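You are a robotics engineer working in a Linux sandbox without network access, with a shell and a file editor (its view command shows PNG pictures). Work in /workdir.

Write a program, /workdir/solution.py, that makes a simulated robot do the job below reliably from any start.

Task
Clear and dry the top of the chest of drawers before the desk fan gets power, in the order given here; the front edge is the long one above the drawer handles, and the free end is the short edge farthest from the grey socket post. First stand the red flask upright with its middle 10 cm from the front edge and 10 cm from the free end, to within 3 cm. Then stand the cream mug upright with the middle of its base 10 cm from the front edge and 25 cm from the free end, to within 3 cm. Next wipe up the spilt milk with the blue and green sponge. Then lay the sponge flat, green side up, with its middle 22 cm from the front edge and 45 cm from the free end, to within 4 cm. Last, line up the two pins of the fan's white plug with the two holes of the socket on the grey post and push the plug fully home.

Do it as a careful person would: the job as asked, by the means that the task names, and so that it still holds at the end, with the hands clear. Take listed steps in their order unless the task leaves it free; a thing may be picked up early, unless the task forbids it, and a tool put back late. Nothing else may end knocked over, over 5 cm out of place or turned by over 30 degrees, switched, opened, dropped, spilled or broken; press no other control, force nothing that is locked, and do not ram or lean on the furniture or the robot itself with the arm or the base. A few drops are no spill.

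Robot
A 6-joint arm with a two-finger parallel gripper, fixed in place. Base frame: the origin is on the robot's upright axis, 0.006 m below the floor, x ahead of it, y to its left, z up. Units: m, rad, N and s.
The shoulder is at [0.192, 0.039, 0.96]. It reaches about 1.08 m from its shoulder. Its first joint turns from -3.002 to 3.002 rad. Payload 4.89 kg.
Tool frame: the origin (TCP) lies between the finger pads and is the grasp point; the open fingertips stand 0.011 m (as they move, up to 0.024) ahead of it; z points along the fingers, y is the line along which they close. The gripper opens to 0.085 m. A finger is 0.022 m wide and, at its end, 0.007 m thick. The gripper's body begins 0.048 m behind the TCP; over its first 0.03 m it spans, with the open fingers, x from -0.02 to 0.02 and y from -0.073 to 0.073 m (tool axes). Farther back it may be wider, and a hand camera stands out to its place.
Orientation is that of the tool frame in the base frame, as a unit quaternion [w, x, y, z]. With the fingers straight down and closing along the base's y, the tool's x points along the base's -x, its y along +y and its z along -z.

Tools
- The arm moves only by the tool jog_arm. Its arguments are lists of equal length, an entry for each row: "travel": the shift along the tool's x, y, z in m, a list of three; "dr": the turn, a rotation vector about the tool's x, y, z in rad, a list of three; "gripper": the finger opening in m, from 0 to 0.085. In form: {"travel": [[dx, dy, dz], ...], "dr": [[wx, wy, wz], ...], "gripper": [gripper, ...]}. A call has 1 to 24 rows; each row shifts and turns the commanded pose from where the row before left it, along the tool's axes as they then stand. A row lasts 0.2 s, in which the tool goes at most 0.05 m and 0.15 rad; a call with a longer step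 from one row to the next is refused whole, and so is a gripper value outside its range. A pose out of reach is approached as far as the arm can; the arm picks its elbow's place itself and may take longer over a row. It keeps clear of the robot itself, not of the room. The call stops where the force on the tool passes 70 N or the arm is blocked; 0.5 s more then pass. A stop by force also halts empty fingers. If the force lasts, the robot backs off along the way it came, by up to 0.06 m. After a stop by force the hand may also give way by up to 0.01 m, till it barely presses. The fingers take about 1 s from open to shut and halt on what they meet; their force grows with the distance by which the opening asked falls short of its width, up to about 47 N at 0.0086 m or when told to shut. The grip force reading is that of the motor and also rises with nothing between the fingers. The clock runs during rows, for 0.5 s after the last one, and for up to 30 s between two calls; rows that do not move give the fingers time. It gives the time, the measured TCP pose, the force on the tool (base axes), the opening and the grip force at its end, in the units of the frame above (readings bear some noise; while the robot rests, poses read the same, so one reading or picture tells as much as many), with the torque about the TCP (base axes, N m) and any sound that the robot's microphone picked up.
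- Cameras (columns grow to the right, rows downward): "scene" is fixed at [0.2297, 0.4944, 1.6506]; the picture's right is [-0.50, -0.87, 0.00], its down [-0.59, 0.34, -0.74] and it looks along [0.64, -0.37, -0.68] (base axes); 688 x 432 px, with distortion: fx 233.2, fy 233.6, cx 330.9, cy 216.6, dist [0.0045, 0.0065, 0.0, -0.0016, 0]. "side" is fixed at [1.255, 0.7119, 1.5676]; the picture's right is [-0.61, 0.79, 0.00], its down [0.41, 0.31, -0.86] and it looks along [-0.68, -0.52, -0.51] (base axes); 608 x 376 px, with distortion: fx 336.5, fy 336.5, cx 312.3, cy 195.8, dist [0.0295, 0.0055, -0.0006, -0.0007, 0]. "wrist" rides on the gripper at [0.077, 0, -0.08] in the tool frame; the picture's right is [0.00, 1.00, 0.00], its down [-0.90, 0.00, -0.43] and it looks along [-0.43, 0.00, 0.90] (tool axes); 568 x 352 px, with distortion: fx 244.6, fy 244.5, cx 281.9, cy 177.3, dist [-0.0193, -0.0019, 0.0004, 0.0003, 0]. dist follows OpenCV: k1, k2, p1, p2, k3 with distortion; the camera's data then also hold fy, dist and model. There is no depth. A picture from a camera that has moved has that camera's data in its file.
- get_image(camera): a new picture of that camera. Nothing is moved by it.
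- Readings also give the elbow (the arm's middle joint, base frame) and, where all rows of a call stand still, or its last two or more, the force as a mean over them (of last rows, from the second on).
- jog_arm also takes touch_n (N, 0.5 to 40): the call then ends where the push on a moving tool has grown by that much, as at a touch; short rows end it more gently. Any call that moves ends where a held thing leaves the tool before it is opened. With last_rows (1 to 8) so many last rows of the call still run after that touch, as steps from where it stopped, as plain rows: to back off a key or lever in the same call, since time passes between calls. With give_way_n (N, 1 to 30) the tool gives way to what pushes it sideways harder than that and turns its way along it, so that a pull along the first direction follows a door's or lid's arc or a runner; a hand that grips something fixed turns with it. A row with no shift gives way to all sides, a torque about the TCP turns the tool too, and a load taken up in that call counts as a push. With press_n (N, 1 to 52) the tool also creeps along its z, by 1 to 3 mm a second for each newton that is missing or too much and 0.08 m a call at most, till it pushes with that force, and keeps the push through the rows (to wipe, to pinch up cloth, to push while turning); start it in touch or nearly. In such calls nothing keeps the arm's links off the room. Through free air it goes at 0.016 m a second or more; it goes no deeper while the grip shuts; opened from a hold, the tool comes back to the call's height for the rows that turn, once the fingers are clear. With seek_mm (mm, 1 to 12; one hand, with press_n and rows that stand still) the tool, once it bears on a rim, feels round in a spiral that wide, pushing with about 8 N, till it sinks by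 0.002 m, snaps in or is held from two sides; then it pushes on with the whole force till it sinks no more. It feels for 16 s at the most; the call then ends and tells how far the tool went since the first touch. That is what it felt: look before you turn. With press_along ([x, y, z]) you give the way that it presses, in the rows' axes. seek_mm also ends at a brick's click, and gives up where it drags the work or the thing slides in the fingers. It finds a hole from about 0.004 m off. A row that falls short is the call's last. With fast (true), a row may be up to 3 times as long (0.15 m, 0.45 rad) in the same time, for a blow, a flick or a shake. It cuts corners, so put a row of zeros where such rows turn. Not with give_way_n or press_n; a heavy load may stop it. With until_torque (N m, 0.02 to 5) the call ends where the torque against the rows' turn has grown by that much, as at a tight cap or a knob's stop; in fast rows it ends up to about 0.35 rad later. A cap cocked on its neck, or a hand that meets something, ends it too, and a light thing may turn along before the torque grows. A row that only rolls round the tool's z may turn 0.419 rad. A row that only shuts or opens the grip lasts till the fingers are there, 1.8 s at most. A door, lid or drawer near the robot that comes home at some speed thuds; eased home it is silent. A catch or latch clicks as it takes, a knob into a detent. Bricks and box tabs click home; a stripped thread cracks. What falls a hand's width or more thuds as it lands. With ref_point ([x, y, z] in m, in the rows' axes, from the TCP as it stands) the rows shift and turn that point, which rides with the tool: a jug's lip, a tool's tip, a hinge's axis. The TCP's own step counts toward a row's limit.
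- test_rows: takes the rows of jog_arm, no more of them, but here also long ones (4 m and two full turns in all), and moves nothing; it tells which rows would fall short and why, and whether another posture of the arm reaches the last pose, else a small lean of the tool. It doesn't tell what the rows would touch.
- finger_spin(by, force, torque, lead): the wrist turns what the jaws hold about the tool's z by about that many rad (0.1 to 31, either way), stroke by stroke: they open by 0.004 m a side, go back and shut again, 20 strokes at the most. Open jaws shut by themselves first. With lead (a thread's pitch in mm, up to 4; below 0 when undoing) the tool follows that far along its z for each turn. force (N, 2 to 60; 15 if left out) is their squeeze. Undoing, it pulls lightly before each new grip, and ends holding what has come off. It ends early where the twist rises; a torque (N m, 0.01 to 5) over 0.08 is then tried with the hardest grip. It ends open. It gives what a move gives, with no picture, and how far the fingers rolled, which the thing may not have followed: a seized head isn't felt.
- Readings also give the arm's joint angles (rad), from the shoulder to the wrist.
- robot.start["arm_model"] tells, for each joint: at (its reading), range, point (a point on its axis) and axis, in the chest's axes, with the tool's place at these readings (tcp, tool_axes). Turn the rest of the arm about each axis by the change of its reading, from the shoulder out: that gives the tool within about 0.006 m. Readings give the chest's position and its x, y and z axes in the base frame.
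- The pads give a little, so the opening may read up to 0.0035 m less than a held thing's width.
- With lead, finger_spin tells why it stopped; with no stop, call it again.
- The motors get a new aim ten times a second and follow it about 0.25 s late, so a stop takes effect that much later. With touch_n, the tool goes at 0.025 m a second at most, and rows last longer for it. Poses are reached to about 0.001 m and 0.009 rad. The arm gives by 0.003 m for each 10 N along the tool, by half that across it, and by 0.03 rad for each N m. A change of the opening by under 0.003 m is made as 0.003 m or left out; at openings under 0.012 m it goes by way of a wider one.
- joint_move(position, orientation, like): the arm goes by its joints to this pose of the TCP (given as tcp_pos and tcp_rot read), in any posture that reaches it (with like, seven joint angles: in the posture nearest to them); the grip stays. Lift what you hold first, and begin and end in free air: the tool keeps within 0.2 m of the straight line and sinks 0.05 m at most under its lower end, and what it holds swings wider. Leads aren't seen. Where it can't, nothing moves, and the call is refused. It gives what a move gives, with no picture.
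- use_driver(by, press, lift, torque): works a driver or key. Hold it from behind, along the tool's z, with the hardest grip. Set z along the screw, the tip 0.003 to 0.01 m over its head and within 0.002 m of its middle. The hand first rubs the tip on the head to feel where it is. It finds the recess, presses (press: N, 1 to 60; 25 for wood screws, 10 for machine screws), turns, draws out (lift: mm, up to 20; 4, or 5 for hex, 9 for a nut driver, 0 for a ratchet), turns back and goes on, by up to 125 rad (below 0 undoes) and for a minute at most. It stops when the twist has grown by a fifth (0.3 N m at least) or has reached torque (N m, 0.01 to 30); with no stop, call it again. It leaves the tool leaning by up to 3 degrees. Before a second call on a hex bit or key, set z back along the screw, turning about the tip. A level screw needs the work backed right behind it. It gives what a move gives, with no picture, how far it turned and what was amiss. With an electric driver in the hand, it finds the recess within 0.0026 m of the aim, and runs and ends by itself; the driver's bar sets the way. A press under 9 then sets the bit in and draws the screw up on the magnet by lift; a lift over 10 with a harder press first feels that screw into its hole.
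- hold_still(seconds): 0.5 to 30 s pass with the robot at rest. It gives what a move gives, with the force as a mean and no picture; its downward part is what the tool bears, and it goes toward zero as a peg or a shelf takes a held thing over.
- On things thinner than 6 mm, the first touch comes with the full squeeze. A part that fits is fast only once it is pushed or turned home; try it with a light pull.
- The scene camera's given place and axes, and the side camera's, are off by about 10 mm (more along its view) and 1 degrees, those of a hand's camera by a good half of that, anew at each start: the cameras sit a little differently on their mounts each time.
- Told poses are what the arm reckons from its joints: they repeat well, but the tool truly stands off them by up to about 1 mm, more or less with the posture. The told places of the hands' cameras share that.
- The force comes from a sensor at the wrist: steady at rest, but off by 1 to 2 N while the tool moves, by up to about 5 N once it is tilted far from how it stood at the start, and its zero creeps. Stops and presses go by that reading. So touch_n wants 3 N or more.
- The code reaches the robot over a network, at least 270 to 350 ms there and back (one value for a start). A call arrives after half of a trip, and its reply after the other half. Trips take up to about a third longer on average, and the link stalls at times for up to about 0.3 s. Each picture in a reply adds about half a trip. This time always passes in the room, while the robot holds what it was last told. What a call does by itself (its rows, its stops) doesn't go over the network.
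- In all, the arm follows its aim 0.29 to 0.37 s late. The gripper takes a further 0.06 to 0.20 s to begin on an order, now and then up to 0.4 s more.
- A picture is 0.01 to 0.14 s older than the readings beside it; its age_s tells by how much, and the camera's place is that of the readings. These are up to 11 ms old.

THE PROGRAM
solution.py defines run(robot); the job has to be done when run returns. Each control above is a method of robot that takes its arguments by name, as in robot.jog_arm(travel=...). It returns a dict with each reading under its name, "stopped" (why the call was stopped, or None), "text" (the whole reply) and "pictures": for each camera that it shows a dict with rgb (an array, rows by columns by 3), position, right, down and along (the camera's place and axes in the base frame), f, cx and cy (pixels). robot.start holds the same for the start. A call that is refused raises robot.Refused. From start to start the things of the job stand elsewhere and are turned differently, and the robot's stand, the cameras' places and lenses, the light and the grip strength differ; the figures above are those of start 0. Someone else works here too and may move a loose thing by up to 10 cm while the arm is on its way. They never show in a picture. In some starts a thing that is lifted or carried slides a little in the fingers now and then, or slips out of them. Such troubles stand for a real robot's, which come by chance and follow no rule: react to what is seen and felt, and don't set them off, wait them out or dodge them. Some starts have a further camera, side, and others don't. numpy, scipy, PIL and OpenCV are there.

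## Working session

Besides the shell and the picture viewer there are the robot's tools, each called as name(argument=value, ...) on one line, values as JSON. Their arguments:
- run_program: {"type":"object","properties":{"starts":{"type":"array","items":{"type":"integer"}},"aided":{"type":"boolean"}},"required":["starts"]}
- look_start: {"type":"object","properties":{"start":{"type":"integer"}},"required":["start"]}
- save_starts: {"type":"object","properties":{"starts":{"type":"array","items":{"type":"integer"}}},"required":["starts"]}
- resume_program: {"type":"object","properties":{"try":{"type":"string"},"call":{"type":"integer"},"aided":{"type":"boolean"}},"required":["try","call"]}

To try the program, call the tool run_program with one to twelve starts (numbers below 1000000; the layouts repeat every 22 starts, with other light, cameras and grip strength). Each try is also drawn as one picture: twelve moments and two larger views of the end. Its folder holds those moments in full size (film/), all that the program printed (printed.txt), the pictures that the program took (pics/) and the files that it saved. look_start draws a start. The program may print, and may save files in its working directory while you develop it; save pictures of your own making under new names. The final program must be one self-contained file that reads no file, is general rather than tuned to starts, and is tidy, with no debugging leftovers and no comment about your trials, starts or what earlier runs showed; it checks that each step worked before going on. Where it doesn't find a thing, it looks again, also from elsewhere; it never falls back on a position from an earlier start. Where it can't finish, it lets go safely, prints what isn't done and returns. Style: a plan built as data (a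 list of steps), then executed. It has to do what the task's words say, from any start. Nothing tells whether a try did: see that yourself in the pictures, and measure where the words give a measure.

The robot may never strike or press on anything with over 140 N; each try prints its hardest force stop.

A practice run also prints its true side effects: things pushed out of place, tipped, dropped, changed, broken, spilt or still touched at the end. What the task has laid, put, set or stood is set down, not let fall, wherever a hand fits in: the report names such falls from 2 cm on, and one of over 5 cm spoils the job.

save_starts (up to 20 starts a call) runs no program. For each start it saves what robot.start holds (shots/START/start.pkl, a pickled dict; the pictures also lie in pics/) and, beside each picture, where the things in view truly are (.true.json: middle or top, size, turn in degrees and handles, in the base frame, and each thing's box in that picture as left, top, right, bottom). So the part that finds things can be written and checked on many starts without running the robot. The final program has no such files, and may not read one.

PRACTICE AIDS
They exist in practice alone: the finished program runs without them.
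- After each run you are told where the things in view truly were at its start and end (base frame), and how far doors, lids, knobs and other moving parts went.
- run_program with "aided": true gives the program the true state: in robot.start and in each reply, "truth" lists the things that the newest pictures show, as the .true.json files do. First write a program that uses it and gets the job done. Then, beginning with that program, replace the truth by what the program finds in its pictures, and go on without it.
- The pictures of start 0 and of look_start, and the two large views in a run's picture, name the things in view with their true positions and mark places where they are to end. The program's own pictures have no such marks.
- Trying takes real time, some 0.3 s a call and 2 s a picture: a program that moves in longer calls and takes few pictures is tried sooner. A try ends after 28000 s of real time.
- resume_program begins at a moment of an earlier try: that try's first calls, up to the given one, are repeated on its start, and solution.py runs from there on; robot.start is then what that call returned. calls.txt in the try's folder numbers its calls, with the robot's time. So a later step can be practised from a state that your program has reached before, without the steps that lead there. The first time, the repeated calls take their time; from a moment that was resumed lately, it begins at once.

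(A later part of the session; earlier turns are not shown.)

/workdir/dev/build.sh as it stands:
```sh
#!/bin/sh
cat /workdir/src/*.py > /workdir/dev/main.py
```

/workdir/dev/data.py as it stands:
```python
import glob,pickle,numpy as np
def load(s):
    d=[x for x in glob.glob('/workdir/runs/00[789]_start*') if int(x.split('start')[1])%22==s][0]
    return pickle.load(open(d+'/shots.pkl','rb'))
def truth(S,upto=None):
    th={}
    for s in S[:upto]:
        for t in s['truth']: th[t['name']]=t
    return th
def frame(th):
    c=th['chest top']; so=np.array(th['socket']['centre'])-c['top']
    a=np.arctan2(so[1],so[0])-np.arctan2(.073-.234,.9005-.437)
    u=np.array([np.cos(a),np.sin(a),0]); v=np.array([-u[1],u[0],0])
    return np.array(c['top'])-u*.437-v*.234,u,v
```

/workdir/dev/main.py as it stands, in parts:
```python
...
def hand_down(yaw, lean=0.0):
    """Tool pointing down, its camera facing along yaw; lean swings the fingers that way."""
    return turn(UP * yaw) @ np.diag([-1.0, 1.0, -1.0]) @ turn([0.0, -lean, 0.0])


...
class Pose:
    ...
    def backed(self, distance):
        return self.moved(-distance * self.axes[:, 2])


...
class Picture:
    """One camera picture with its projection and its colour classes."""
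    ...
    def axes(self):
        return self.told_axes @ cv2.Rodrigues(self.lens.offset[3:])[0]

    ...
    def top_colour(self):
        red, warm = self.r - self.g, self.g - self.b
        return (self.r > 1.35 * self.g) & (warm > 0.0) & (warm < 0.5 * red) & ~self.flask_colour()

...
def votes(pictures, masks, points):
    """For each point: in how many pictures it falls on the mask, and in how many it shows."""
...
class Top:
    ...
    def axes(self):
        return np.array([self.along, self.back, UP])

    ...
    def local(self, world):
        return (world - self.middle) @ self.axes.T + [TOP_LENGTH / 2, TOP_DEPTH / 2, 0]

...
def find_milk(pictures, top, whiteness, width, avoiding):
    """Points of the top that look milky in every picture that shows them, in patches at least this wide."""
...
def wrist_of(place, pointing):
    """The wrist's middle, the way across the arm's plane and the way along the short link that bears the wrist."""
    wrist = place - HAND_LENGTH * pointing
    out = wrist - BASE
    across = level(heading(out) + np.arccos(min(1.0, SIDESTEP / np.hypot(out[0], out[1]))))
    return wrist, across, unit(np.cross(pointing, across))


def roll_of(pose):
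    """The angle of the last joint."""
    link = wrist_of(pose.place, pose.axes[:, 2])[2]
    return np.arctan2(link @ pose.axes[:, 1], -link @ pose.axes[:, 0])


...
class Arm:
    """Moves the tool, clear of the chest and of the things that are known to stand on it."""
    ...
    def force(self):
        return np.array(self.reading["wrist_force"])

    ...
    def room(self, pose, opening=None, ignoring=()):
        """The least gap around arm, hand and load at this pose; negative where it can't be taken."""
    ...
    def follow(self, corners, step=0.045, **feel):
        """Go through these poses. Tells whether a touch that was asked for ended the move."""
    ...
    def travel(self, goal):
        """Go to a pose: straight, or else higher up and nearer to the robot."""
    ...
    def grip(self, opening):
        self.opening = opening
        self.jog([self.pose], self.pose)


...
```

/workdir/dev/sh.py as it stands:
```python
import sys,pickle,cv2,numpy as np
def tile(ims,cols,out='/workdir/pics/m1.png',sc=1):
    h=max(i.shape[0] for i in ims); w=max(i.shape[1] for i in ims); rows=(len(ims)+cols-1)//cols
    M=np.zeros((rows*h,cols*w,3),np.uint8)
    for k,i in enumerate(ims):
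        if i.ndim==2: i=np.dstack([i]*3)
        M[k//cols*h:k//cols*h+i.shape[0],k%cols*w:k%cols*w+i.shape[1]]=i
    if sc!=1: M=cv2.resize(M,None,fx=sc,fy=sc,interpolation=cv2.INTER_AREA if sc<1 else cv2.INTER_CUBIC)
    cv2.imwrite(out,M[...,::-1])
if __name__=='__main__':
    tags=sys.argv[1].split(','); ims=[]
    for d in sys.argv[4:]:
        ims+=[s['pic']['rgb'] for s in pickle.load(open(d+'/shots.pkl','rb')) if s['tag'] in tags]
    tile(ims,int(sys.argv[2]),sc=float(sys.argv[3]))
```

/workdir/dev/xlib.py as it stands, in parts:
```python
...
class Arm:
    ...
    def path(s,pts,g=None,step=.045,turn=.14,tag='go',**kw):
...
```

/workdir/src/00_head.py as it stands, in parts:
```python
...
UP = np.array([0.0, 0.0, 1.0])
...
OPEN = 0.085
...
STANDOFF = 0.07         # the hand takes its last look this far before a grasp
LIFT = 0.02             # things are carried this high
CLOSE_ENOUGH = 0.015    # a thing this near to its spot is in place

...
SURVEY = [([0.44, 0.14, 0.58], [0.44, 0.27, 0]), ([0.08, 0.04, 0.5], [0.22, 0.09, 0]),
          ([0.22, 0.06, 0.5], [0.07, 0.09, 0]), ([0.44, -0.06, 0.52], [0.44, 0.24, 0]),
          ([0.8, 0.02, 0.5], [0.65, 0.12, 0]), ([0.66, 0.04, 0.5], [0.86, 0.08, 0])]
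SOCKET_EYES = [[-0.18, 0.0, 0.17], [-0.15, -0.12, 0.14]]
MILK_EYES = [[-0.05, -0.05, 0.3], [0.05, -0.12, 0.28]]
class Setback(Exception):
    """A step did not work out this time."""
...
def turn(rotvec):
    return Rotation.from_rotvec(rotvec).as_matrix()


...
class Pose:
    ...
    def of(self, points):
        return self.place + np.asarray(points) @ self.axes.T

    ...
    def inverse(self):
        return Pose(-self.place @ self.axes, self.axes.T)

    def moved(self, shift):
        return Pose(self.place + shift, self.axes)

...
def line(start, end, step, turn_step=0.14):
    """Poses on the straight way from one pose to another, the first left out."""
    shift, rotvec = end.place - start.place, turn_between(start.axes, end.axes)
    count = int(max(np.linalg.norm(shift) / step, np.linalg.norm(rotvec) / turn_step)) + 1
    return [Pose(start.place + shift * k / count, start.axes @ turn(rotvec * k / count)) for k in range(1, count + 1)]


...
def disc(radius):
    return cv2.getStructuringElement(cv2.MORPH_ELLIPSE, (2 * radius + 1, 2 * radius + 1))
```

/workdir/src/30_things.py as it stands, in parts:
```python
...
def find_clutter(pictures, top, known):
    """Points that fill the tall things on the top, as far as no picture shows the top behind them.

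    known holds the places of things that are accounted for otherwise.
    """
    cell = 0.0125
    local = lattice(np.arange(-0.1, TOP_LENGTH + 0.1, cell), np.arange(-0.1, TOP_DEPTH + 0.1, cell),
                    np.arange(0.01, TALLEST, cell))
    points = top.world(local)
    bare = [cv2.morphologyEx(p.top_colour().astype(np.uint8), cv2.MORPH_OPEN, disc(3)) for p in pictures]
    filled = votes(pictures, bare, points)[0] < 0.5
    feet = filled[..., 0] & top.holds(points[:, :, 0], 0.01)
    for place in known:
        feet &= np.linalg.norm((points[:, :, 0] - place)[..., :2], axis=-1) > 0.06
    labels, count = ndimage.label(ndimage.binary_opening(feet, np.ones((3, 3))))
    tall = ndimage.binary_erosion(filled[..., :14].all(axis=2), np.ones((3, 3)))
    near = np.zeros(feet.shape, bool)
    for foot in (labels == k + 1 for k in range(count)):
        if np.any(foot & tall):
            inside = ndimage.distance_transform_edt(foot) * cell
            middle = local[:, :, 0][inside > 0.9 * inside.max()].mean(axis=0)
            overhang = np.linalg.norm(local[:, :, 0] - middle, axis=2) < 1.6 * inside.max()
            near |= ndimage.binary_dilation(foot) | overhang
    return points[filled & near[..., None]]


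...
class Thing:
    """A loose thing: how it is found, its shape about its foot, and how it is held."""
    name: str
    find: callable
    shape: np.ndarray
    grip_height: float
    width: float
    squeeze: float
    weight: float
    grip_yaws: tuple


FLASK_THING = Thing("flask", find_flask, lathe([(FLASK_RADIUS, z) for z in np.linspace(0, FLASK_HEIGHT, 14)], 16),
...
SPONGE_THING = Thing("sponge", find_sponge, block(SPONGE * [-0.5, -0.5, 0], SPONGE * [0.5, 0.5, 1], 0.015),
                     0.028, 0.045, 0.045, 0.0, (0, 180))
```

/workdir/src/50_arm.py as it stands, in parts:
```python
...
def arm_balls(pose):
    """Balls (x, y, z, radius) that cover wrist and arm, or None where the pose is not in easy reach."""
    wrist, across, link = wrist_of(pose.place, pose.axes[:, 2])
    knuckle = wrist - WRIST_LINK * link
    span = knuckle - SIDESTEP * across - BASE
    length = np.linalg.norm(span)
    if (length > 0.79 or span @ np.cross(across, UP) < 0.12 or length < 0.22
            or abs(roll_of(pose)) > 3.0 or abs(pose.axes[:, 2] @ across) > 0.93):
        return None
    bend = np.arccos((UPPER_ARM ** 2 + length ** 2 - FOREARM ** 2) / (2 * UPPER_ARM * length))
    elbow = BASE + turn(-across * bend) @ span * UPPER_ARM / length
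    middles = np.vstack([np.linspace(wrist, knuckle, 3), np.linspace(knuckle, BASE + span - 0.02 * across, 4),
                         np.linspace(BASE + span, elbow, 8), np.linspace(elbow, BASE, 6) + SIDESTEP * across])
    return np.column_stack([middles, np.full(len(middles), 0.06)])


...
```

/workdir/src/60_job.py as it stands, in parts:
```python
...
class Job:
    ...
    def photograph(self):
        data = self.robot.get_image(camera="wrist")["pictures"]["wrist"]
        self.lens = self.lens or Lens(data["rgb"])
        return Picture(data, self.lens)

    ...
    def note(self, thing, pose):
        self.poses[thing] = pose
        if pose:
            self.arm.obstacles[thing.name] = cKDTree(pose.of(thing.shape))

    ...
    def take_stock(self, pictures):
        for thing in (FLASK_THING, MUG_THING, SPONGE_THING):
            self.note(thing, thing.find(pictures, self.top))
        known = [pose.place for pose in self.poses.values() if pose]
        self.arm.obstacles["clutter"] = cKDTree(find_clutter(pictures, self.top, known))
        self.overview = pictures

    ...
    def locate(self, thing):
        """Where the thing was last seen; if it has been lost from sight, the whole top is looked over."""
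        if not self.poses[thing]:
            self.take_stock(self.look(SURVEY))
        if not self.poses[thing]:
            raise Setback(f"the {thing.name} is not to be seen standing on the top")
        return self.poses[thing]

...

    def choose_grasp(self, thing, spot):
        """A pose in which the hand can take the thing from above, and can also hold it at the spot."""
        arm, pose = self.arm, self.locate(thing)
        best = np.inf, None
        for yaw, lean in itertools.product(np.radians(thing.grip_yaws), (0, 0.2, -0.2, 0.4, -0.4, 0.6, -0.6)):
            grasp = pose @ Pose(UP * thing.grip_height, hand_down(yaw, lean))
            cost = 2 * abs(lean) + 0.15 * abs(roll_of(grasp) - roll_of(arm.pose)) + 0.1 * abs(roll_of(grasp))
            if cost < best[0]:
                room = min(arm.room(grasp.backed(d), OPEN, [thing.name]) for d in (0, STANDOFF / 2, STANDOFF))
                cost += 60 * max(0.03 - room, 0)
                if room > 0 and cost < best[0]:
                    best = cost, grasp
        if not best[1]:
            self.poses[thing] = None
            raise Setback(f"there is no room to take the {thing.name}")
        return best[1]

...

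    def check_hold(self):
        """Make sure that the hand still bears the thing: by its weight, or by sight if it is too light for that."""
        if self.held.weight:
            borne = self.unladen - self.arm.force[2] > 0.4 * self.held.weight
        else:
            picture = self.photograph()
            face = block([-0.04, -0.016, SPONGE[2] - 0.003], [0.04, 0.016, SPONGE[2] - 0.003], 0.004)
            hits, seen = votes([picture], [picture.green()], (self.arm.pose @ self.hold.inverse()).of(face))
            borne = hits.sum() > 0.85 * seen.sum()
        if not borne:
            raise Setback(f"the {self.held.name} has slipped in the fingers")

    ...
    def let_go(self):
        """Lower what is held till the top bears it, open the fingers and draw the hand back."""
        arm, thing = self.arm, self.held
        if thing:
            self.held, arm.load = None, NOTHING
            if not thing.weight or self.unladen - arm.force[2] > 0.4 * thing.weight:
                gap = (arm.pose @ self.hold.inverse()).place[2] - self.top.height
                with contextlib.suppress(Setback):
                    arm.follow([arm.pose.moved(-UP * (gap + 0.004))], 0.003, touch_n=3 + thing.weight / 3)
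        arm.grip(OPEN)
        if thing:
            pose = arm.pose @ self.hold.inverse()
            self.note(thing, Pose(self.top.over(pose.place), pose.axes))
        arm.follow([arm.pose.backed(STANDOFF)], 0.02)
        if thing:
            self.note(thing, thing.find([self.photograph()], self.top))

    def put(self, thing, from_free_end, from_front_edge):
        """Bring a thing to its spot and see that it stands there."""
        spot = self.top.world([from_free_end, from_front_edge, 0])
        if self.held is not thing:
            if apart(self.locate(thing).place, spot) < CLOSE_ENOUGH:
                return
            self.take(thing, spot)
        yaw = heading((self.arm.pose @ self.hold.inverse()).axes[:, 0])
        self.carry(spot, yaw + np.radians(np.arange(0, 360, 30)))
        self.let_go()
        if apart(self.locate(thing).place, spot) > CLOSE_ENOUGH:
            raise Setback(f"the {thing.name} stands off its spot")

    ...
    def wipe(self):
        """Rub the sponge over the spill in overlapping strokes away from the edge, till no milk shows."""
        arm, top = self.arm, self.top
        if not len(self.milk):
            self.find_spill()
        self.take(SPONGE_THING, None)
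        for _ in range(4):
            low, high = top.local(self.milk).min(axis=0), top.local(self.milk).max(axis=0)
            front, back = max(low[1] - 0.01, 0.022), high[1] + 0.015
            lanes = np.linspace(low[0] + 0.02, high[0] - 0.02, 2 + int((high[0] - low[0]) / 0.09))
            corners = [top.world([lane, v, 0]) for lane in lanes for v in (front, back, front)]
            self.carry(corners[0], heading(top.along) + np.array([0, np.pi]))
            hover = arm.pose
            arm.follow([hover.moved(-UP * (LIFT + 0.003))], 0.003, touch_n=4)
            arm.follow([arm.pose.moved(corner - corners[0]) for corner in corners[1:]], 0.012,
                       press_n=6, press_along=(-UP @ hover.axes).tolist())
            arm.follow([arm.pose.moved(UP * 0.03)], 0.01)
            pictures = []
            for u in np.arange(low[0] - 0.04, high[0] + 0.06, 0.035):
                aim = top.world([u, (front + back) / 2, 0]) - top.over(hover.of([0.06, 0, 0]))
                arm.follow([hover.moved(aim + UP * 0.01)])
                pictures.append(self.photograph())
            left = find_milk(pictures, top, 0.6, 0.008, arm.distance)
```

```bash
cd /workdir && sed -n 1,125p runs/010_start2/log.txt | grep -v PIC | cut -c1-170 | sed 's/ M \[[^]]*\]//' | awk 'NR>8' | head -64; cat > dev/rec.py <<'E'
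import sys,glob,pickle,numpy as np,cv2
sys.path.insert(0,'/workdir/dev')
import main as M
from sh import tile
np.set_printoptions(precision=3,suppress=True,linewidth=200)
def load(s,run='*'):
    d=sorted(glob.glob('/workdir/runs/%s_start%d/rec.pkl'%(run,s)))[-1]
    R=pickle.load(open(d,'rb')); R['pic']=lambda i:M.Picture(R['shots'][i]['pic'],R['lens']); R['dir']=d
    class F: start={'grip_width':.085}
    a=M.Arm(F); a.top=R['top']; a.obstacles={k:M.cKDTree(v) for k,v in R['obst'].items()}; R['arm']=a
    return R
def truth(R,i):
    th={}
    for s in R['shots'][:i+1]:
        for t in s['truth'] or []: th[t['name']]=t
    return th
if __name__=='__main__':
    R=load(int(sys.argv[1])); tile([R['shots'][int(i)]['pic']['rgb'] for i in sys.argv[4:]],int(sys.argv[2]),sc=float(sys.argv[3]))
E
cd dev; python3 - <<'E'
from rec import *
R=load(2); a=R['arm']; top=R['top']
sp=[c[2] for c in R['calls'] if c[0]=='find_sponge'][0]
for yaw in (0,np.pi):
    for lean in (0,.3,-.3,.6,-.6):
        g=sp@M.Pose(M.UP*.028,M.hand_down(yaw,lean)); print(yaw,lean,round(M.roll_of(g),2),[round(a.room(g.backed(d),.085,['sponge']),3) for d in (0,.07)])
c=top.local(R['obst']['clutter']); b=c[c[:,0]<.4]; print(b.min(0),b.max(0)); b=c[c[:,0]>.4]; print(b.min(0),b.max(0))
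E
```

```text
   > find_mug at [0.6059 0.0824 0.    ] xyaw -91 nose 0.0 roll 0.0 zup 1.00
   > find_sponge at [0.4453 0.424  0.    ] xyaw 140 nose 0.0 roll 0.0 zup 1.00
15 find_post/look/travel t38 [0.8049 0.0694 0.2527] F [ 1.9 -0.9 -2.1] g 0.0853 0 q6 0.70  
17 find_post/look/travel t42 [0.8148 0.0187 0.236 ] F [ 2.6 -0.6 -2.9] g 0.0853 0 q6 -0.13  
   > find_socket [0.8931 0.0765 0.1289]
19 put/take/travel t47 [0.3876 0.1214 0.2961] F [ 0.  -0.3  0.7] g 0.0853 0 q6 -0.15  
   > find_flask at [0.3874 0.1208 0.    ] xyaw 84 nose 0.0 roll 0.0 zup 1.00
21 put/take t49 [0.3872 0.1209 0.2983] F [-0.3 -0.4 -0.3] g 0.0853 0 q6 -0.15  
22 put/take t53 [0.3878 0.1206 0.2281] F [0.6 0.  0.7] g 0.0853 0 q6 -0.14 {'touch_n': 5} 
23 put/take/grip t56 [0.3876 0.1206 0.2286] F [0.8 0.1 3.8] g 0.0742 47 q6 -0.14  
24 put/take t58 [0.3877 0.1211 0.2477] F [-0.1  0.1 -7.7] g 0.0731 44 q6 -0.14  
25 put/carry t61 [0.3302 0.1163 0.2479] F [-0.4 -0.4 -7.9] g 0.0731 42 q6 -0.14 {'touch_n': 3} 
26 put/carry t65 [0.2732 0.1129 0.2482] F [-0.2  0.  -7.2] g 0.0731 43 q6 -0.13 {'touch_n': 3} 
27 put/carry t68 [0.2149 0.1078 0.248 ] F [ 0.1  0.3 -8.1] g 0.0731 42 q6 -0.13 {'touch_n': 3} 
28 put/carry t72 [0.1577 0.104  0.249 ] F [ 0.   0.6 -7.4] g 0.0731 42 q6 -0.13 {'touch_n': 3} 
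29 put/carry t75 [0.1004 0.1006 0.2489] F [-0.3 -0.1 -8.1] g 0.0731 42 q6 -0.12 {'touch_n': 3} 
30 put/carry t77 [0.1003 0.0996 0.2484] F [ 0.   0.2 -8. ] g 0.0731 42 q6 -0.12  
31 put/let_go t80 [0.1003 0.1004 0.2295] F [-0.3  0.2 -4.4] g 0.0731 42 q6 -0.12 {'touch_n': 5.666666666666666} ["stopped in row 9: the force on the
32 put/let_go/grip t81 [0.1002 0.1004 0.2296] F [-0.8  0.3  1.1] g 0.0853 0 q6 -0.12  
33 put/let_go t83 [0.1003 0.1    0.2996] F [-0.2 -0.2 -0.3] g 0.0853 0 q6 -0.12  
   > find_flask at [0.1006 0.1014 0.    ] xyaw 84 nose 0.0 roll 0.0 zup 1.00
35 put/take/travel t90 [0.6062 0.0819 0.1384] F [ 0.3 -0.1  0.5] g 0.0853 0 q6 0.04  
36 put/take/travel t91 [0.6061 0.0818 0.1384] F [ 0.4 -0.1  0.7] g 0.0853 0 q6 0.04  
   > find_mug at [0.6057 0.0822 0.    ] xyaw -91 nose 0.0 roll 0.0 zup 1.00
38 put/take t93 [0.6055 0.0824 0.1374] F [ 0.7 -0.3  0.6] g 0.0853 0 q6 0.04  
39 put/take t97 [0.6058 0.0822 0.0685] F [-1.1  0.2  0.7] g 0.0853 0 q6 0.05 {'touch_n': 5} 
40 put/take/grip t99 [0.6055 0.0823 0.0679] F [-1.6  0.7  1.5] g 0.0788 46 q6 0.05  
41 put/take t101 [0.6054 0.0821 0.088 ] F [-0.5  0.  -2.8] g 0.0788 46 q6 0.05  
42 put/carry t105 [0.5461 0.085  0.088 ] F [-0.1  0.6 -3. ] g 0.0788 46 q6 0.08 {'touch_n': 3} 
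43 put/carry t108 [0.4873 0.0877 0.0879] F [ 0.8 -0.6 -2.9] g 0.0788 47 q6 0.10 {'touch_n': 3} 
44 put/carry t112 [0.4278 0.0907 0.0884] F [ 0.4 -0.4 -2.5] g 0.0788 46 q6 0.13 {'touch_n': 3} 
45 put/carry t116 [0.3684 0.0942 0.0882] F [ 0.3  0.4 -2.9] g 0.0788 46 q6 0.15 {'touch_n': 3} 
46 put/carry t119 [0.3092 0.0968 0.088 ] F [-1.  -0.3 -2.9] g 0.0788 47 q6 0.18 {'touch_n': 3} 
47 put/carry t123 [0.2492 0.0998 0.087 ] F [-0.1 -1.2 -3.4] g 0.0788 46 q6 0.21 {'touch_n': 3} 
48 put/carry t124 [0.2492 0.0998 0.0884] F [ 0.2 -1.8 -3.4] g 0.0788 47 q6 0.21  
49 put/let_go t127 [0.2504 0.1003 0.0683] F [-0.1  0.4 -2.5] g 0.0788 47 q6 0.20 {'touch_n': 4.0} ["stopped in row 10: the force on the tool changed
50 put/let_go/grip t129 [0.2503 0.1002 0.0683] F [-0.2  0.1 -0.1] g 0.0853 0 q6 0.20  
51 put/let_go t131 [0.2495 0.0995 0.1384] F [ 0.7  0.  -0.1] g 0.0853 0 q6 0.21  
   > find_mug at [0.2506 0.1006 0.    ] xyaw -61 nose 0.0 roll 0.0 zup 1.00
   > find_milk (1017, array([0.466, 0.038, 0.   ]), array([0.546, 0.106, 0.   ]))
53 wipe/find_spill/look/travel t134 [0.506  0.0729 0.2114] F [-0.2  0.3  1.4] g 0.0853 0 q6 0.25  
55 wipe/find_spill/look/travel t138 [0.5264 0.031  0.2063] F [0.4 0.2 0. ] g 0.0853 0 q6 -1.03  
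   > find_milk (1183, array([0.472, 0.042, 0.   ]), array([0.546, 0.13 , 0.   ]))
!! Setback in trying to wipe up the milk: there is no room to take the sponge
57 let_go/grip t140 [0.5264 0.031  0.2062] F [ 0.5  0.3 -0.2] g 0.0853 0 q6 -1.03  
58 let_go t142 [0.5286 0.026  0.2757] F [-0.4 -0.1  0.4] g 0.0853 0 q6 -1.05  
59 wipe/take/choose_grasp/locate/look/travel t145 [0.4326 0.1565 0.4403] F [0.9 0.9 0.2] g 0.0853 0 q6 -0.33  
61 wipe/take/choose_grasp/locate/look/travel t150 [0.1469 0.0656 0.4157] F [ 0.3 -0.5  1.1] g 0.0853 0 q6 1.42  
63 wipe/take/choose_grasp/locate/look/travel t156 [0.1485 0.0734 0.4151] F [ 0.2 -0.5  0.1] g 0.0853 0 q6 -1.15  
65 wipe/take/choose_grasp/locate/look/travel t161 [0.4396 0.0284 0.4545] F [ 0.   0.2 -0.1] g 0.0853 0 q6 -0.47  
67 wipe/take/choose_grasp/locate/look/travel t165 [0.7362 0.0626 0.4192] F [-0.3  0.3 -0.4] g 0.0853 0 q6 -1.86  
69 wipe/take/choose_grasp/locate/look/travel t171 [0.7377 0.057  0.4239] F [ 0.3 -0.1  0.4] g 0.0853 0 q6 0.50  
   > find_flask at [0.1007 0.1005 0.    ] xyaw 84 nose 0.0 roll 0.0 zup 1.00
   > find_mug at [0.2499 0.1002 0.    ] xyaw -61 nose 0.0 roll 0.0 zup 1.00
   > find_sponge at [0.4451 0.4241 0.    ] xyaw 140 nose 0.0 roll 0.0 zup 1.00
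!! Setback in trying to wipe up the milk: there is no room to take the sponge
71 let_go/grip t173 [0.7377 0.057  0.4239] F [0.2 0.  0.4] g 0.0853 0 q6 0.50  
72 let_go t175 [0.7354 0.0553 0.4747] F [ 0.3 -0.8 -0.3] g 0.0853 0 q6 0.50  ['out of reach, approached as far as the arm can: row 4 (row 4: joint 3 at
73 wipe/take/choose_grasp/locate/look/travel t178 [0.4321 0.1576 0.4389] F [ 0.1 -0.2  0.2] g 0.0853 0 q6 -0.31  
75 wipe/take/choose_grasp/locate/look/travel t183 [0.1473 0.0641 0.4152] F [ 0.9 -0.4  0.9] g 0.0853 0 q6 1.41  
77 wipe/take/choose_grasp/locate/look/travel t189 [0.1495 0.0739 0.4152] F [0.2 0.  0.5] g 0.0853 0 q6 -1.14  
79 wipe/take/choose_grasp/locate/look/travel t194 [0.4389 0.0298 0.455 ] F [ 0.4 -0.7  0.4] g 0.0853 0 q6 -0.47  
81 wipe/take/choose_grasp/locate/look/travel t198 [0.7368 0.0616 0.4197] F [-0.2  0.   0.2] g 0.0853 0 q6 -1.86  
83 wipe/take/choose_grasp/locate/look/travel t204 [0.7377 0.0572 0.4222] F [ 0.3 -0.3  0.6] g 0.0853 0 q6 0.50  
0 0 -1.11 [np.float64(-0.055), np.float64(-0.053)]
0 0.3 -1.17 [np.float64(-0.052), np.float64(-0.054)]
0 -0.3 -1.01 [-1.0, -1.0]
0 0.6 -1.21 [np.float64(-0.055), np.float64(-0.054)]
0 -0.6 -0.88 [-1.0, -1.0]
3.141592653589793 0 2.03 [np.float64(-0.055), np.float64(-0.053)]
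3.141592653589793 0.3 2.13 [-1.0, -1.0]
3.141592653589793 -0.3 1.97 [np.float64(-0.052), np.float64(-0.054)]
3.141592653589793 0.6 2.26 [-1.0, -1.0]
3.141592653589793 -0.6 1.93 [np.float64(-0.055), np.float64(-0.054)]
[0.137 0.3   0.01 ] [0.262 0.412 0.398]
[0.55  0.162 0.01 ] [0.862 0.475 0.398]
```

```bash
cd /workdir && python3 - <<'E'
p='src/60_job.py'; s=open(p).read()
a=s.index("    def choose_grasp"); b=s.index("    def check_hold")
s=s[:a]+'''    def choose_grasp(self, thing):
        """The most upright pose with room to take the thing, and how the hand will then sit on the thing."""
        arm, pose = self.arm, self.locate(thing)
        best = np.inf, None
        for yaw, lean, cant in itertools.product(*map(np.radians, (thing.yaws, LEANS, thing.cants))):
            hold = Pose(UP * thing.grip_height, hand_down(yaw, lean))
            grasp = pose @ Pose(hold.place + UP * 0.012 * abs(cant), hold.axes @ turn([cant, 0, 0]))
            roll = roll_of(grasp)
            cost = 2 * abs(lean) + 4 * abs(cant) + 0.15 * abs(roll - roll_of(arm.pose)) + 0.1 * abs(roll)
            if cost < best[0]:
                room = min(arm.room(grasp.backed(d), OPEN, [thing.name]) for d in (0, STANDOFF / 2, STANDOFF))
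                cost += 60 * max(0.025 - room, 0)
                if room > 0 and cost < best[0]:
                    best = cost, (grasp, hold)
                    self.debug = np.degrees([yaw, lean, cant]), room
        if not best[1]:
            self.poses[thing] = None
            raise Setback(f"there is no room to take the {thing.name}")
        return best[1]

    def take(self, thing):
        """Look at the thing from just above till it is where it was expected, then grip and lift it."""
        arm = self.arm
        for _ in range(5):
            grasp, hold = self.choose_grasp(thing)
            expected = self.poses[thing]
            arm.travel(grasp.backed(STANDOFF))
            seen = thing.find([self.photograph()], self.top)
            self.note(thing, seen)
            if seen and arm.obstacles[thing.name].query(expected.of(thing.shape))[0].max() < 0.012:
                break
        else:
            raise Setback(f"the {thing.name} does not stay where it is seen")
        grasp = grasp.moved(seen.place - expected.place)
        arm.follow([grasp.backed(STANDOFF)])
        self.unladen = arm.force[2]
        if arm.follow([grasp], touch_n=5):
            self.poses[thing] = None
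            raise Setback(f"the fingers met the {thing.name} on their way down")
        arm.grip(thing.squeeze)
        self.held, self.hold, arm.load = thing, hold, hold.inverse().of(thing.shape)
        del arm.obstacles[thing.name]
        if abs(arm.width - thing.width) > 0.007:
            raise Setback(f"the fingers did not close on the {thing.name}")
        arm.follow([arm.pose.moved(UP * LIFT)], 0.007)
        self.check_hold()

'''+s[b:]
s=s.replace("self.take(thing, spot)","self.take(thing)").replace("self.take(SPONGE_THING, None)","self.take(SPONGE_THING)")
s=s.replace('''        arm.follow([arm.pose.backed(STANDOFF)], 0.02)
        if thing:''','''        if thing or arm.room(arm.pose) < 0.01:
            arm.follow([arm.pose.backed(STANDOFF)], 0.02)
        if thing:''')
s=s.replace("            borne = hits.sum() > 0.85 * seen.sum()\n","            borne = hits.sum() > 0.85 * seen.sum()\n            LOG('green', hits.sum(), seen.sum())\n")
open(p,'w').write(s)
p='src/30_things.py'; s=open(p).read()
s=s.replace("    grip_yaws: tuple\n","    yaws: tuple\n    cants: tuple = (0,)\n").replace("0.0, (0, 180))","0.0, (0, 180), (0, 8, -8, 16, -16, 24, -24, 30, -30))")
open(p,'w').write(s)
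p='src/00_head.py'; s=open(p).read()
s=s.replace("CLOSE_ENOUGH =","LEANS = (0, 10, -10, 20, -20, 30, -30, 40, -40)\nCLOSE_ENOUGH =")
open(p,'w').write(s)
E
dev/build.sh; cd dev; cat > t_grasp.py <<'E'
from data import *; import main as M, time
cal=pickle.load(open('cal.pkl','rb'))
class F: start={'grip_width':.085,'tcp_pos':[.5,0,1.2],'tcp_rot':[0,0,1,0]}
for s in range(22):
    S=load(s); j=M.Job(F); j.top,j.lens=cal[s]; j.arm.top=j.top
    j.take_stock([M.Picture(x['pic'],j.lens) for x in S if x['tag']=='survey2'])
    try: j.choose_grasp(M.SPONGE_THING); print(s,j.top.local(j.poses[M.SPONGE_THING].place)[:2].round(2),j.debug[0].round(),round(j.debug[1],3),end=' | ')
    except Exception as e: print(s,e)
E
python3 t_grasp.py
```

```text
0 [0.36 0.24] [0. 0. 0.] 0.034 | 1 [0.33 0.24] [0. 0. 0.] 0.034 | 2 [0.44 0.42] [ 0.  0. 30.] 0.001 | 3 [0.45 0.3 ] [ 0.  0. 16.] 0.023 | 4 [0.37 0.35] [ 0. 10. -8.] 0.027 | 5 [0.42 0.26] [0. 0. 0.] 0.034 | 6 [0.39 0.26] [ 0. 10.  0.] 0.034 | 7 [0.45 0.37] [  0.  20. -16.] 0.019 | 8 [0.34 0.35] [0. 0. 0.] 0.003 | 9 [0.4  0.29] [ 0. 10.  0.] 0.021 | 10 [0.39 0.24] [0. 0. 0.] 0.034 | 11 [0.42 0.35] [ 0. 20.  0.] 0.022 | 12 [0.36 0.36] [ 0. 10.  0.] 0.022 | 13 [0.39 0.37] [ 0. 30.  0.] 0.032 | 14 [0.31 0.22] [0. 0. 0.] 0.02 | 15 [0.33 0.35] [0. 0. 0.] 0.004 | 16 [0.23 0.24] [ 0. 10.  0.] 0.001 | 17 [0.35 0.3 ] [0. 0. 0.] 0.03 | 18 [0.25 0.23] [0. 0. 0.] 0.01 | 19 [0.39 0.36] [180. -10.   0.] 0.018 | 20 [0.38 0.26] [0. 0. 0.] 0.034 | 21 [0.37 0.28] [0. 0. 0.] 0.032 | 
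```

run_program(starts=[2], aided=true)

```text
start 2: the program ran to its end; ended at 267 s after 122 calls; force stops 0; side effects: sponge was laid on the spill, not wiped over it; picture: runs/011_start2/film.png
truly, at the start (base frame, m): vacuum flask middle [0.583, 0.057, 1.052], turned 69.0 degrees; chest top top [0.706, 0.016, 0.925], turned -84.0 degrees; mug middle [0.55, -0.166, 0.973], turned -174.0 degrees; sponge middle [0.89, 0.032, 0.941]; desk fan plug middle [0.595, -0.349, 0.947], turned -179.0 degrees; socket middle [0.595, -0.462, 1.055], turned -174.0 degrees; desk fan cord middle [0.636, -0.297, 0.969]; flask cup middle [0.583, 0.057, 1.157], turned 69.0 degrees
truly, at the end (base frame, m): vacuum flask middle [0.531, 0.338, 1.052], turned 99.0 degrees; chest top top [0.706, 0.016, 0.925], turned -84.0 degrees; mug middle [0.532, 0.181, 0.973], turned -144.0 degrees; sponge middle [0.939, -0.017, 0.941]; desk fan plug middle [0.595, -0.349, 0.947], turned -179.0 degrees; socket middle [0.595, -0.462, 1.055], turned -174.0 degrees; desk fan vanes middle [0.845, -0.221, 1.19], turned to -0.0 degrees (shut 0.0, open 180.0); desk fan cord middle [0.636, -0.297, 0.969]; desk fan middle [0.807, -0.239, 1.125], turned 116.0 degrees
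truly, parts that move: desk fan vanes turns from 0 (shut) to 180 (open) degrees: -0 at the start, -0 to -0 on the way, -0 at the end; spray bottle trigger turns from 0 (shut) to 20 (open) degrees: -0 at the start, -0 to -0 on the way, -0 at the end; desk fan speed dial turns from 0 (shut) to 120 (open) degrees: 0 at the start, 0 to 0 on the way, 0 at the end; top chest drawer slides from 0 (shut) to 381 (open) mm: -0 at the start, -0 to -0 on the way, -0 at the end; second chest drawer slides from 0 (shut) to 381 (open) mm: 0 at the start, 0 to 0 on the way, 0 at the end
Setback in trying to wipe up the milk: the sponge has slipped in the fingers
Setback in trying to wipe up the milk: the sponge has slipped in the fingers
Setback in trying to wipe up the milk: the sponge has slipped in the fingers
Setback in trying to wipe up the milk: the sponge has slipped in the fingers
Setback in trying to wipe up the milk: there is no room to take the sponge
Setback in trying to wipe up the milk: there is no free way for the arm
Not done: wipe up the milk; lay the sponge at its spot
```

```bash
cd /workdir && cat > dev/lg <<'E'
#!/bin/sh
# lg START FROM_PATTERN N
d=$(ls -d /workdir/runs/*_start$1 | tail -1)
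sed -n "/$2/,\$p" $d/log.txt | head -${3:-30} | sed 's/ M \[[^]]*\]//; s/  */ /g; s/the force on the tool changed by as much as was asked/TOUCH/' | cut -c1-${4:-150}
E
chmod +x dev/lg; dev/lg 2 wipe.take 26
```

```text
57 wipe/take/travel t143 [0.4229 0.3967 0.094 ] F [ 0.6 -0.4 -1.8] g 0.0853 0 q6 -1.06 
58 wipe/take PIC 15
 > find_sponge at [0.4451 0.4252 0. ] xyaw 140 nose 0.0 roll 0.0 zup 1.00
59 wipe/take t145 [0.4232 0.3982 0.0951] F [ 1.3 0.6 -2.2] g 0.0853 0 q6 -1.06 
60 wipe/take t149 [0.4456 0.4249 0.0342] F [ 1.4 -0.2 -1.5] g 0.0853 0 q6 -1.10 {'touch_n': 5} 
61 wipe/take/grip t152 [0.4454 0.4243 0.035 ] F [0.9 0.3 0. ] g 0.0436 3 q6 -1.10 
62 wipe/take t154 [0.445 0.4252 0.0548] F [ 2.2 -0.4 -1.9] g 0.0432 1 q6 -1.09 
63 wipe/take/check_hold PIC 16
green 132.92285 189
!! Setback in trying to wipe up the milk: the sponge has slipped in the fingers
64 let_go t157 [0.4448 0.4249 0.0358] F [ 0.8 0. -0.5] g 0.0432 1 q6 -1.09 {'touch_n': 3.0} ["stopped in row 9: TOUCH; the commanded pose now lies on 
65 let_go/grip t159 [0.4455 0.4254 0.0358] F [ 0.7 -0.4 -2.5] g 0.0853 0 q6 -1.10 
66 let_go t161 [0.4228 0.3985 0.0958] F [ 2.3 -0.8 -2.5] g 0.0853 0 q6 -1.07 
67 let_go PIC 17
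 > find_sponge at [0.4612 0.4439 0. ] xyaw 144 nose 0.0 roll 0.0 zup 1.00
68 wipe/take/travel t164 [0.4648 0.3974 0.0871] F [ 0.8 1.4 -0.3] g 0.0853 0 q6 -1.05 
69 wipe/take PIC 18
 > find_sponge at [0.4619 0.4434 0. ] xyaw 144 nose 0.0 roll 0.0 zup 1.00
70 wipe/take t166 [0.4654 0.3979 0.0872] F [ 0.7 1.3 -0.9] g 0.0853 0 q6 -1.05 
71 wipe/take t170 [0.4622 0.4431 0.0338] F [0.4 1.3 0.2] g 0.0853 0 q6 -1.02 {'touch_n': 5} 
72 wipe/take/grip t173 [0.4618 0.4425 0.0347] F [0.4 1.4 1.2] g 0.0457 3 q6 -1.02 
73 wipe/take t174 [0.4621 0.4438 0.0545] F [ 0.7 1.2 -0.8] g 0.0454 2 q6 -1.02 
74 wipe/take/check_hold PIC 19
green 3.8574219 188
!! Setback in trying to wipe up the milk: the sponge has slipped in the fingers
75 let_go t178 [0.4621 0.4434 0.0359] F [0.4 0.9 1.9] g 0.0454 2 q6 -1.02 {'touch_n': 3.0} ["stopped in row 9: TOUCH; the commanded pose now lies on t
```

```bash
cd /workdir/dev && python3 rec.py 2 3 0.8 15 16 17 18 19 20
```

```text
(no output)
```

View /workdir/pics/m1.png

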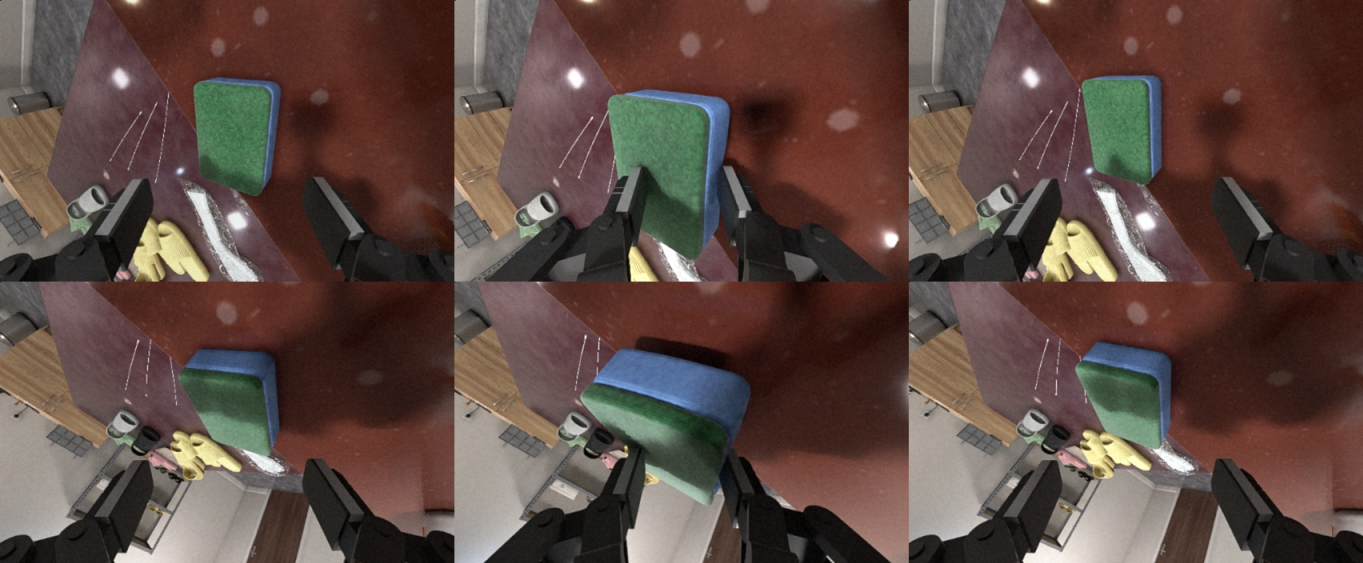

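```bash
cd /workdir/dev && python3 - <<'E'
from rec import *
R=load(2,'010'); a=R['arm']; top=R['top']
sp=[c[2] for c in R['calls'] if c[0]=='find_sponge'][0]
print(top.local(M.BASE))
for lean in (-30,-20,-10,0,20,40,55):
  for cant in (8,16):
    g=sp@M.Pose(M.UP*.028,M.hand_down(0,np.radians(lean))@M.turn([np.radians(cant),0,0]))
    w,ac,l=M.wrist_of(g.place,g.axes[:,2]); sp_=w-.1*l-.134*ac
    print(lean,cant,top.local(w),top.local(sp_),round(np.linalg.norm(sp_-M.BASE),3),np.array([a.room(g.backed(d),.085,['sponge']) for d in (0,.035,.07)]))
E
```

```text
[ 0.387 -0.404  0.035]
-30 8 [0.332 0.475 0.236] [0.456 0.365 0.255] 0.803 [-1. -1. -1.]
-30 16 [0.313 0.447 0.229] [0.44  0.338 0.236] 0.771 [-0.016 -0.033 -1.   ]
-20 8 [0.361 0.45  0.253] [0.481 0.335 0.26 ] 0.778 [-0.011 -1.    -1.   ]
-20 16 [0.341 0.424 0.247] [0.464 0.31  0.241] 0.748 [ 0.007 -0.003 -0.016]
-10 8 [0.392 0.425 0.264] [0.507 0.304 0.261] 0.753 [-0.037 -0.03  -0.023]
-10 16 [0.372 0.399 0.257] [0.49  0.281 0.242] 0.723 [-0.019 -0.01  -0.001]
0 8 [0.424 0.398 0.268] [0.534 0.273 0.255] 0.727 [-0.052 -0.054 -0.057]
0 16 [0.403 0.373 0.261] [0.516 0.252 0.236] 0.698 [-0.036 -0.031 -0.022]
20 8 [0.487 0.346 0.253] [0.585 0.213 0.227] 0.676 [-0.026 -0.03  -0.038]
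20 16 [0.464 0.322 0.247] [0.566 0.195 0.208] 0.649 [-0.004  0.004 -0.001]
40 8 [0.542 0.3   0.212] [0.629 0.162 0.173] 0.631 [-0.052 -0.051 -0.053]
40 16 [0.518 0.277 0.206] [0.61  0.148 0.154] 0.607 [-0.027 -0.032 -0.032]
55 8 [0.575 0.273 0.165] [0.656 0.135 0.116] 0.608 [-0.046 -0.042 -0.034]
55 16 [0.549 0.251 0.161] [0.637 0.124 0.097] 0.588 [-0.042 -0.033 -0.025]
```

```bash
cd /workdir && python3 - <<'E'
p='src/30_things.py'; s=open(p).read()
s=s.replace('''    return points[filled & near[..., None]]
''','''    points = points[filled & near[..., None]]
    dull = [cv2.erode(((np.maximum(p.r, p.b) < 135) | p.top_colour()).astype(np.uint8), disc(4)) for p in pictures]
    return points[votes(pictures, dull, points)[0] < 0.5]
''')
s=s.replace("(0, 8, -8, 16, -16, 24, -24, 30, -30)","(0, 8, -8, 15, -15)")
open(p,'w').write(s)
E
dev/build.sh; cd dev; cat > t_clut.py <<'E'
from data import *; import main as M, cv2, sys, time, rec
from sh import tile
cal=pickle.load(open('cal.pkl','rb')); ims=[]
def show(pics,top):
    k=[f(pics,top).place for f in (M.find_flask,M.find_mug,M.find_sponge)]
    c=top.local(M.find_clutter(pics,top,k))
    H=np.zeros((88,50+34,3),np.uint8); i=((c+[.1,.1,0])/.0125).round().astype(int)
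    for ch,(a,b) in enumerate(((.3,.41),(.15,.3),(0,.15))):
        m=(c[:,2]>a)&(c[:,2]<b); H[i[m,0],i[m,1],ch]=255
    H[i[:,0],50+i[:,2]]=160
    im=cv2.resize(H.transpose(1,0,2)[::-1].copy(),None,fx=3,fy=3,interpolation=0)
    P=lambda u,v:(int((u+.1)*240+1),int(251-(v+.1)*240-1))
    cv2.line(im,P(.565,.304),P(.817,.396),(0,128,255),2); ims.append(im[:200])
for s in range(0,21):
    if s==19: continue
    S=load(s); top,lens=cal[s]; show([M.Picture(x['pic'],lens) for x in S[:7]],top)
R=rec.load(2,'010'); show([R['pic'](i) for i in range(7)],R['top'])
tile(ims,7,sc=.8)
E
python3 t_clut.py
```

```text
(no output)
```

View /workdir/pics/m1.png

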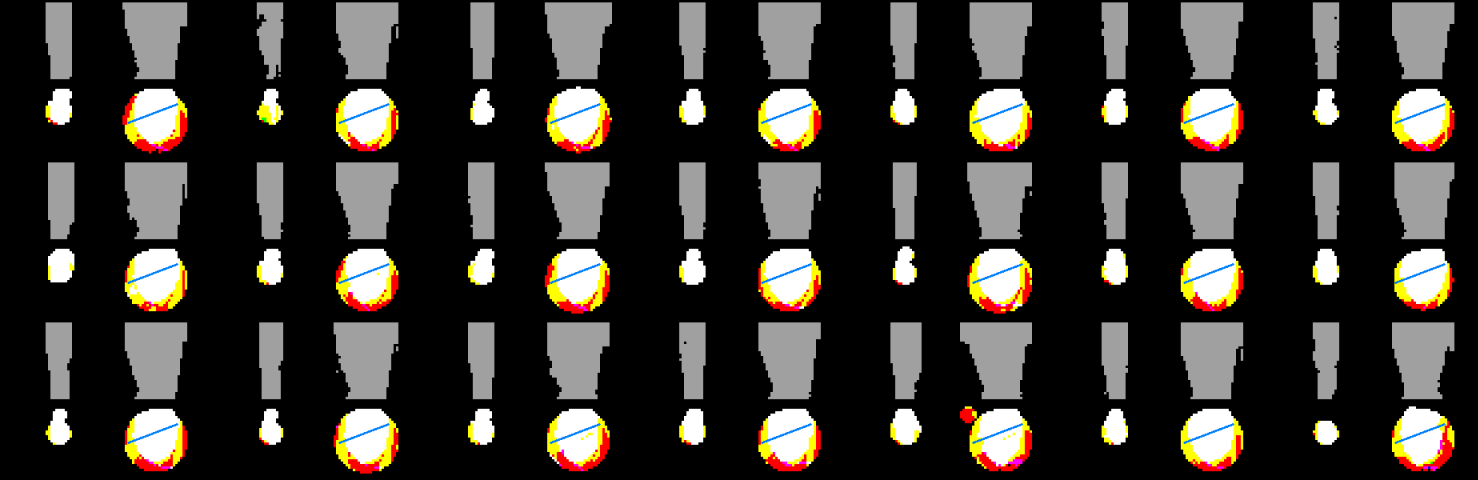

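```bash
cd /workdir && python3 - <<'E'
p='src/00_head.py'; s=open(p).read()
s=s.replace('''([0.44, -0.06, 0.52], [0.44, 0.24, 0]),
''','''([0.44, -0.06, 0.52], [0.44, 0.24, 0]),
          ([0.3, 0.0, 0.5], [0.22, 0.3, 0.22]), ([0.46, 0.08, 0.52], [0.68, 0.26, 0.25]),
''')
open(p,'w').write(s)
p='src/50_arm.py'; s=open(p).read()
s=s.replace("length > 0.79","length > 0.805").replace("np.full(len(middles), 0.06)","np.full(len(middles), 0.055)")
open(p,'w').write(s)
p='src/60_job.py'; s=open(p).read()
s=s.replace("Pose(hold.place + UP * 0.012 * abs(cant), hold.axes","Pose(hold.place, hold.axes")
s=s.replace("            left = find_milk(pictures, top, 0.6, 0.008, arm.distance)\n","            left = find_milk(pictures, top, 0.6, 0.008, arm.distance)\n")
open(p,'w').write(s)
E
dev/build.sh
```

```text
(no output)
```

run_program(starts=[2], aided=true)

```text
start 2: the program ran to its end; ended at 315 s after 144 calls; force stops 0; side effects: sponge was laid on the spill, not wiped over it; picture: runs/012_start2/film.png
truly, at the start (base frame, m): vacuum flask middle [0.583, 0.057, 1.052], turned 69.0 degrees; chest top top [0.706, 0.016, 0.925], turned -84.0 degrees; mug middle [0.55, -0.166, 0.973], turned -174.0 degrees; sponge middle [0.89, 0.032, 0.941]; desk fan plug middle [0.595, -0.349, 0.947], turned -179.0 degrees; socket middle [0.595, -0.462, 1.055], turned -174.0 degrees; desk fan cord middle [0.636, -0.297, 0.969]; flask cup middle [0.583, 0.057, 1.157], turned 69.0 degrees
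truly, at the end (base frame, m): vacuum flask middle [0.531, 0.339, 1.052], turned 99.0 degrees; chest top top [0.706, 0.016, 0.925], turned -84.0 degrees; mug middle [0.538, 0.177, 0.973], turned -123.0 degrees; sponge middle [0.898, 0.02, 0.941]; desk fan plug middle [0.595, -0.349, 0.947], turned -179.0 degrees; socket middle [0.595, -0.462, 1.055], turned -174.0 degrees; desk fan speed dial middle [0.87, -0.208, 0.972], turned to 0.0 degrees (shut 0.0, open 120.0); spray bottle middle [0.787, 0.263, 1.06], turned -74.0 degrees; desk fan middle [0.807, -0.239, 1.125], turned 116.0 degrees; desk fan vanes middle [0.845, -0.221, 1.19], turned to -0.0 degrees (shut 0.0, open 180.0); spare tie bag middle [1.035, 0.037, 0.782]; spray bottle trigger middle [0.777, 0.299, 1.15], turned to -0.0 degrees (shut 0.0, open 20.0); top chest drawer middle [0.632, 0.008, 0.788], slid to -0.0 (shut 0.0, open 0.381); desk fan cord middle [0.636, -0.297, 0.969]; loop tie middle [1.231, -0.007, 0.766]
truly, parts that move: desk fan vanes turns from 0 (shut) to 180 (open) degrees: -0 at the start, -0 to -0 on the way, -0 at the end; spray bottle trigger turns from 0 (shut) to 20 (open) degrees: -0 at the start, -0 to -0 on the way, -0 at the end; desk fan speed dial turns from 0 (shut) to 120 (open) degrees: 0 at the start, 0 to 0 on the way, 0 at the end; top chest drawer slides from 0 (shut) to 381 (open) mm: -0 at the start, -0 to -0 on the way, -0 at the end; second chest drawer slides from 0 (shut) to 381 (open) mm: 0 at the start, 0 to 0 on the way, 0 at the end
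Setback in trying to stand the mug at its spot: the mug has slipped in the fingers
Setback in trying to wipe up the milk: the sponge has slipped in the fingers
Setback in trying to wipe up the milk: the sponge has slipped in the fingers
Setback in trying to wipe up the milk: there is no room to take the sponge
Setback in trying to wipe up the milk: the sponge has slipped in the fingers
Setback in trying to wipe up the milk: the sponge has slipped in the fingers
Setback in trying to wipe up the milk: the sponge has slipped in the fingers
Not done: wipe up the milk; lay the sponge at its spot
```

```bash
cd /workdir && grep -B7 -A4 "mug has slipped" runs/012_start2/log.txt | sed 's/ M \[[^]]*\]//; s/  */ /g' | cut -c1-120; grep -B4 "^green" runs/012_start2/log.txt | grep -E "green|PIC|grip" | cut -c1-140; cd dev; python3 rec.py 2 3 0.7 5 6 $(grep "check_hold PIC" ../runs/012_start2/log.txt | awk '{print $4}' | head -4)
```

```text
41 put/take PIC 13
 > find_mug at [0.6057 0.0829 0. ] xyaw -91 nose 0.0 roll 0.0 zup 1.00
42 put/take t101 [0.6058 0.083 0.1377] F [0.3 0. 1. ] g 0.0853 0 q6 0.04 
43 put/take t105 [0.6058 0.0833 0.0684] F [-0.1 0. 0.5] g 0.0853 0 q6 0.04 {'touch_n': 5} 
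44 put/take/grip t108 [0.6057 0.0833 0.0687] F [0.1 0.3 0.6] g 0.0788 46 q6 0.04 
45 put/take t110 [0.6061 0.0834 0.0882] F [ 0.5 -0.5 -3.3] g 0.0788 46 q6 0.04 
46 put/carry t113 [0.5503 0.0856 0.0889] F [0.5 0.7 0.3] g 0.0799 1 q6 0.07 {'touch_n': 3} ["stopped in row 3: the force
!! Setback in trying to stand the mug at its spot: the mug has slipped in the fingers
47 let_go/grip t115 [0.5503 0.0857 0.089 ] F [ 0.1 -0.2 0. ] g 0.0853 0 q6 0.07 
48 let_go t117 [0.5502 0.0856 0.1591] F [ 0.6 -0.7 -0.4] g 0.0853 0 q6 0.07 
49 let_go PIC 14
 > find_mug at [0.555 0.0918 0. ] xyaw -76 nose 0.0 roll 0.0 zup 1.00
75 wipe/take/grip t176 [0.4454 0.4251 0.0297] F [-0.5 -0.1  3.5] M [-0.01  0.02 -0.02] g 0.0454 7 q6 -1.08  
77 wipe/take/check_hold PIC 20
green 99.49707 189
86 wipe/take/grip t196 [0.4482 0.4262 0.0299] F [-1.   0.2  2.9] M [ 0.   -0.09 -0.06] g 0.0454 6 q6 -1.03  
88 wipe/take/check_hold PIC 23
green 104.71777 189
116 wipe/take/grip t266 [0.4505 0.4282 0.03  ] F [-0.6 -0.1  3.5] M [ 0.   -0.01 -0.02] g 0.0436 7 q6 -1.00  
118 wipe/take/check_hold PIC 34
green 90.94238 189
127 wipe/take/grip t285 [0.4527 0.4289 0.0303] F [-0.2  0.   3.7] M [-0.04  0.05 -0.03] g 0.0432 7 q6 -0.95  
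129 wipe/take/check_hold PIC 37
green 96.881836 189
138 wipe/take/grip t306 [0.4557 0.4297 0.0297] F [ 0.1 -0.1  3.6] M [0.05 0.08 0.  ] g 0.0446 7 q6 -0.90  
140 wipe/take/check_hold PIC 40
green 99.77344 189
```

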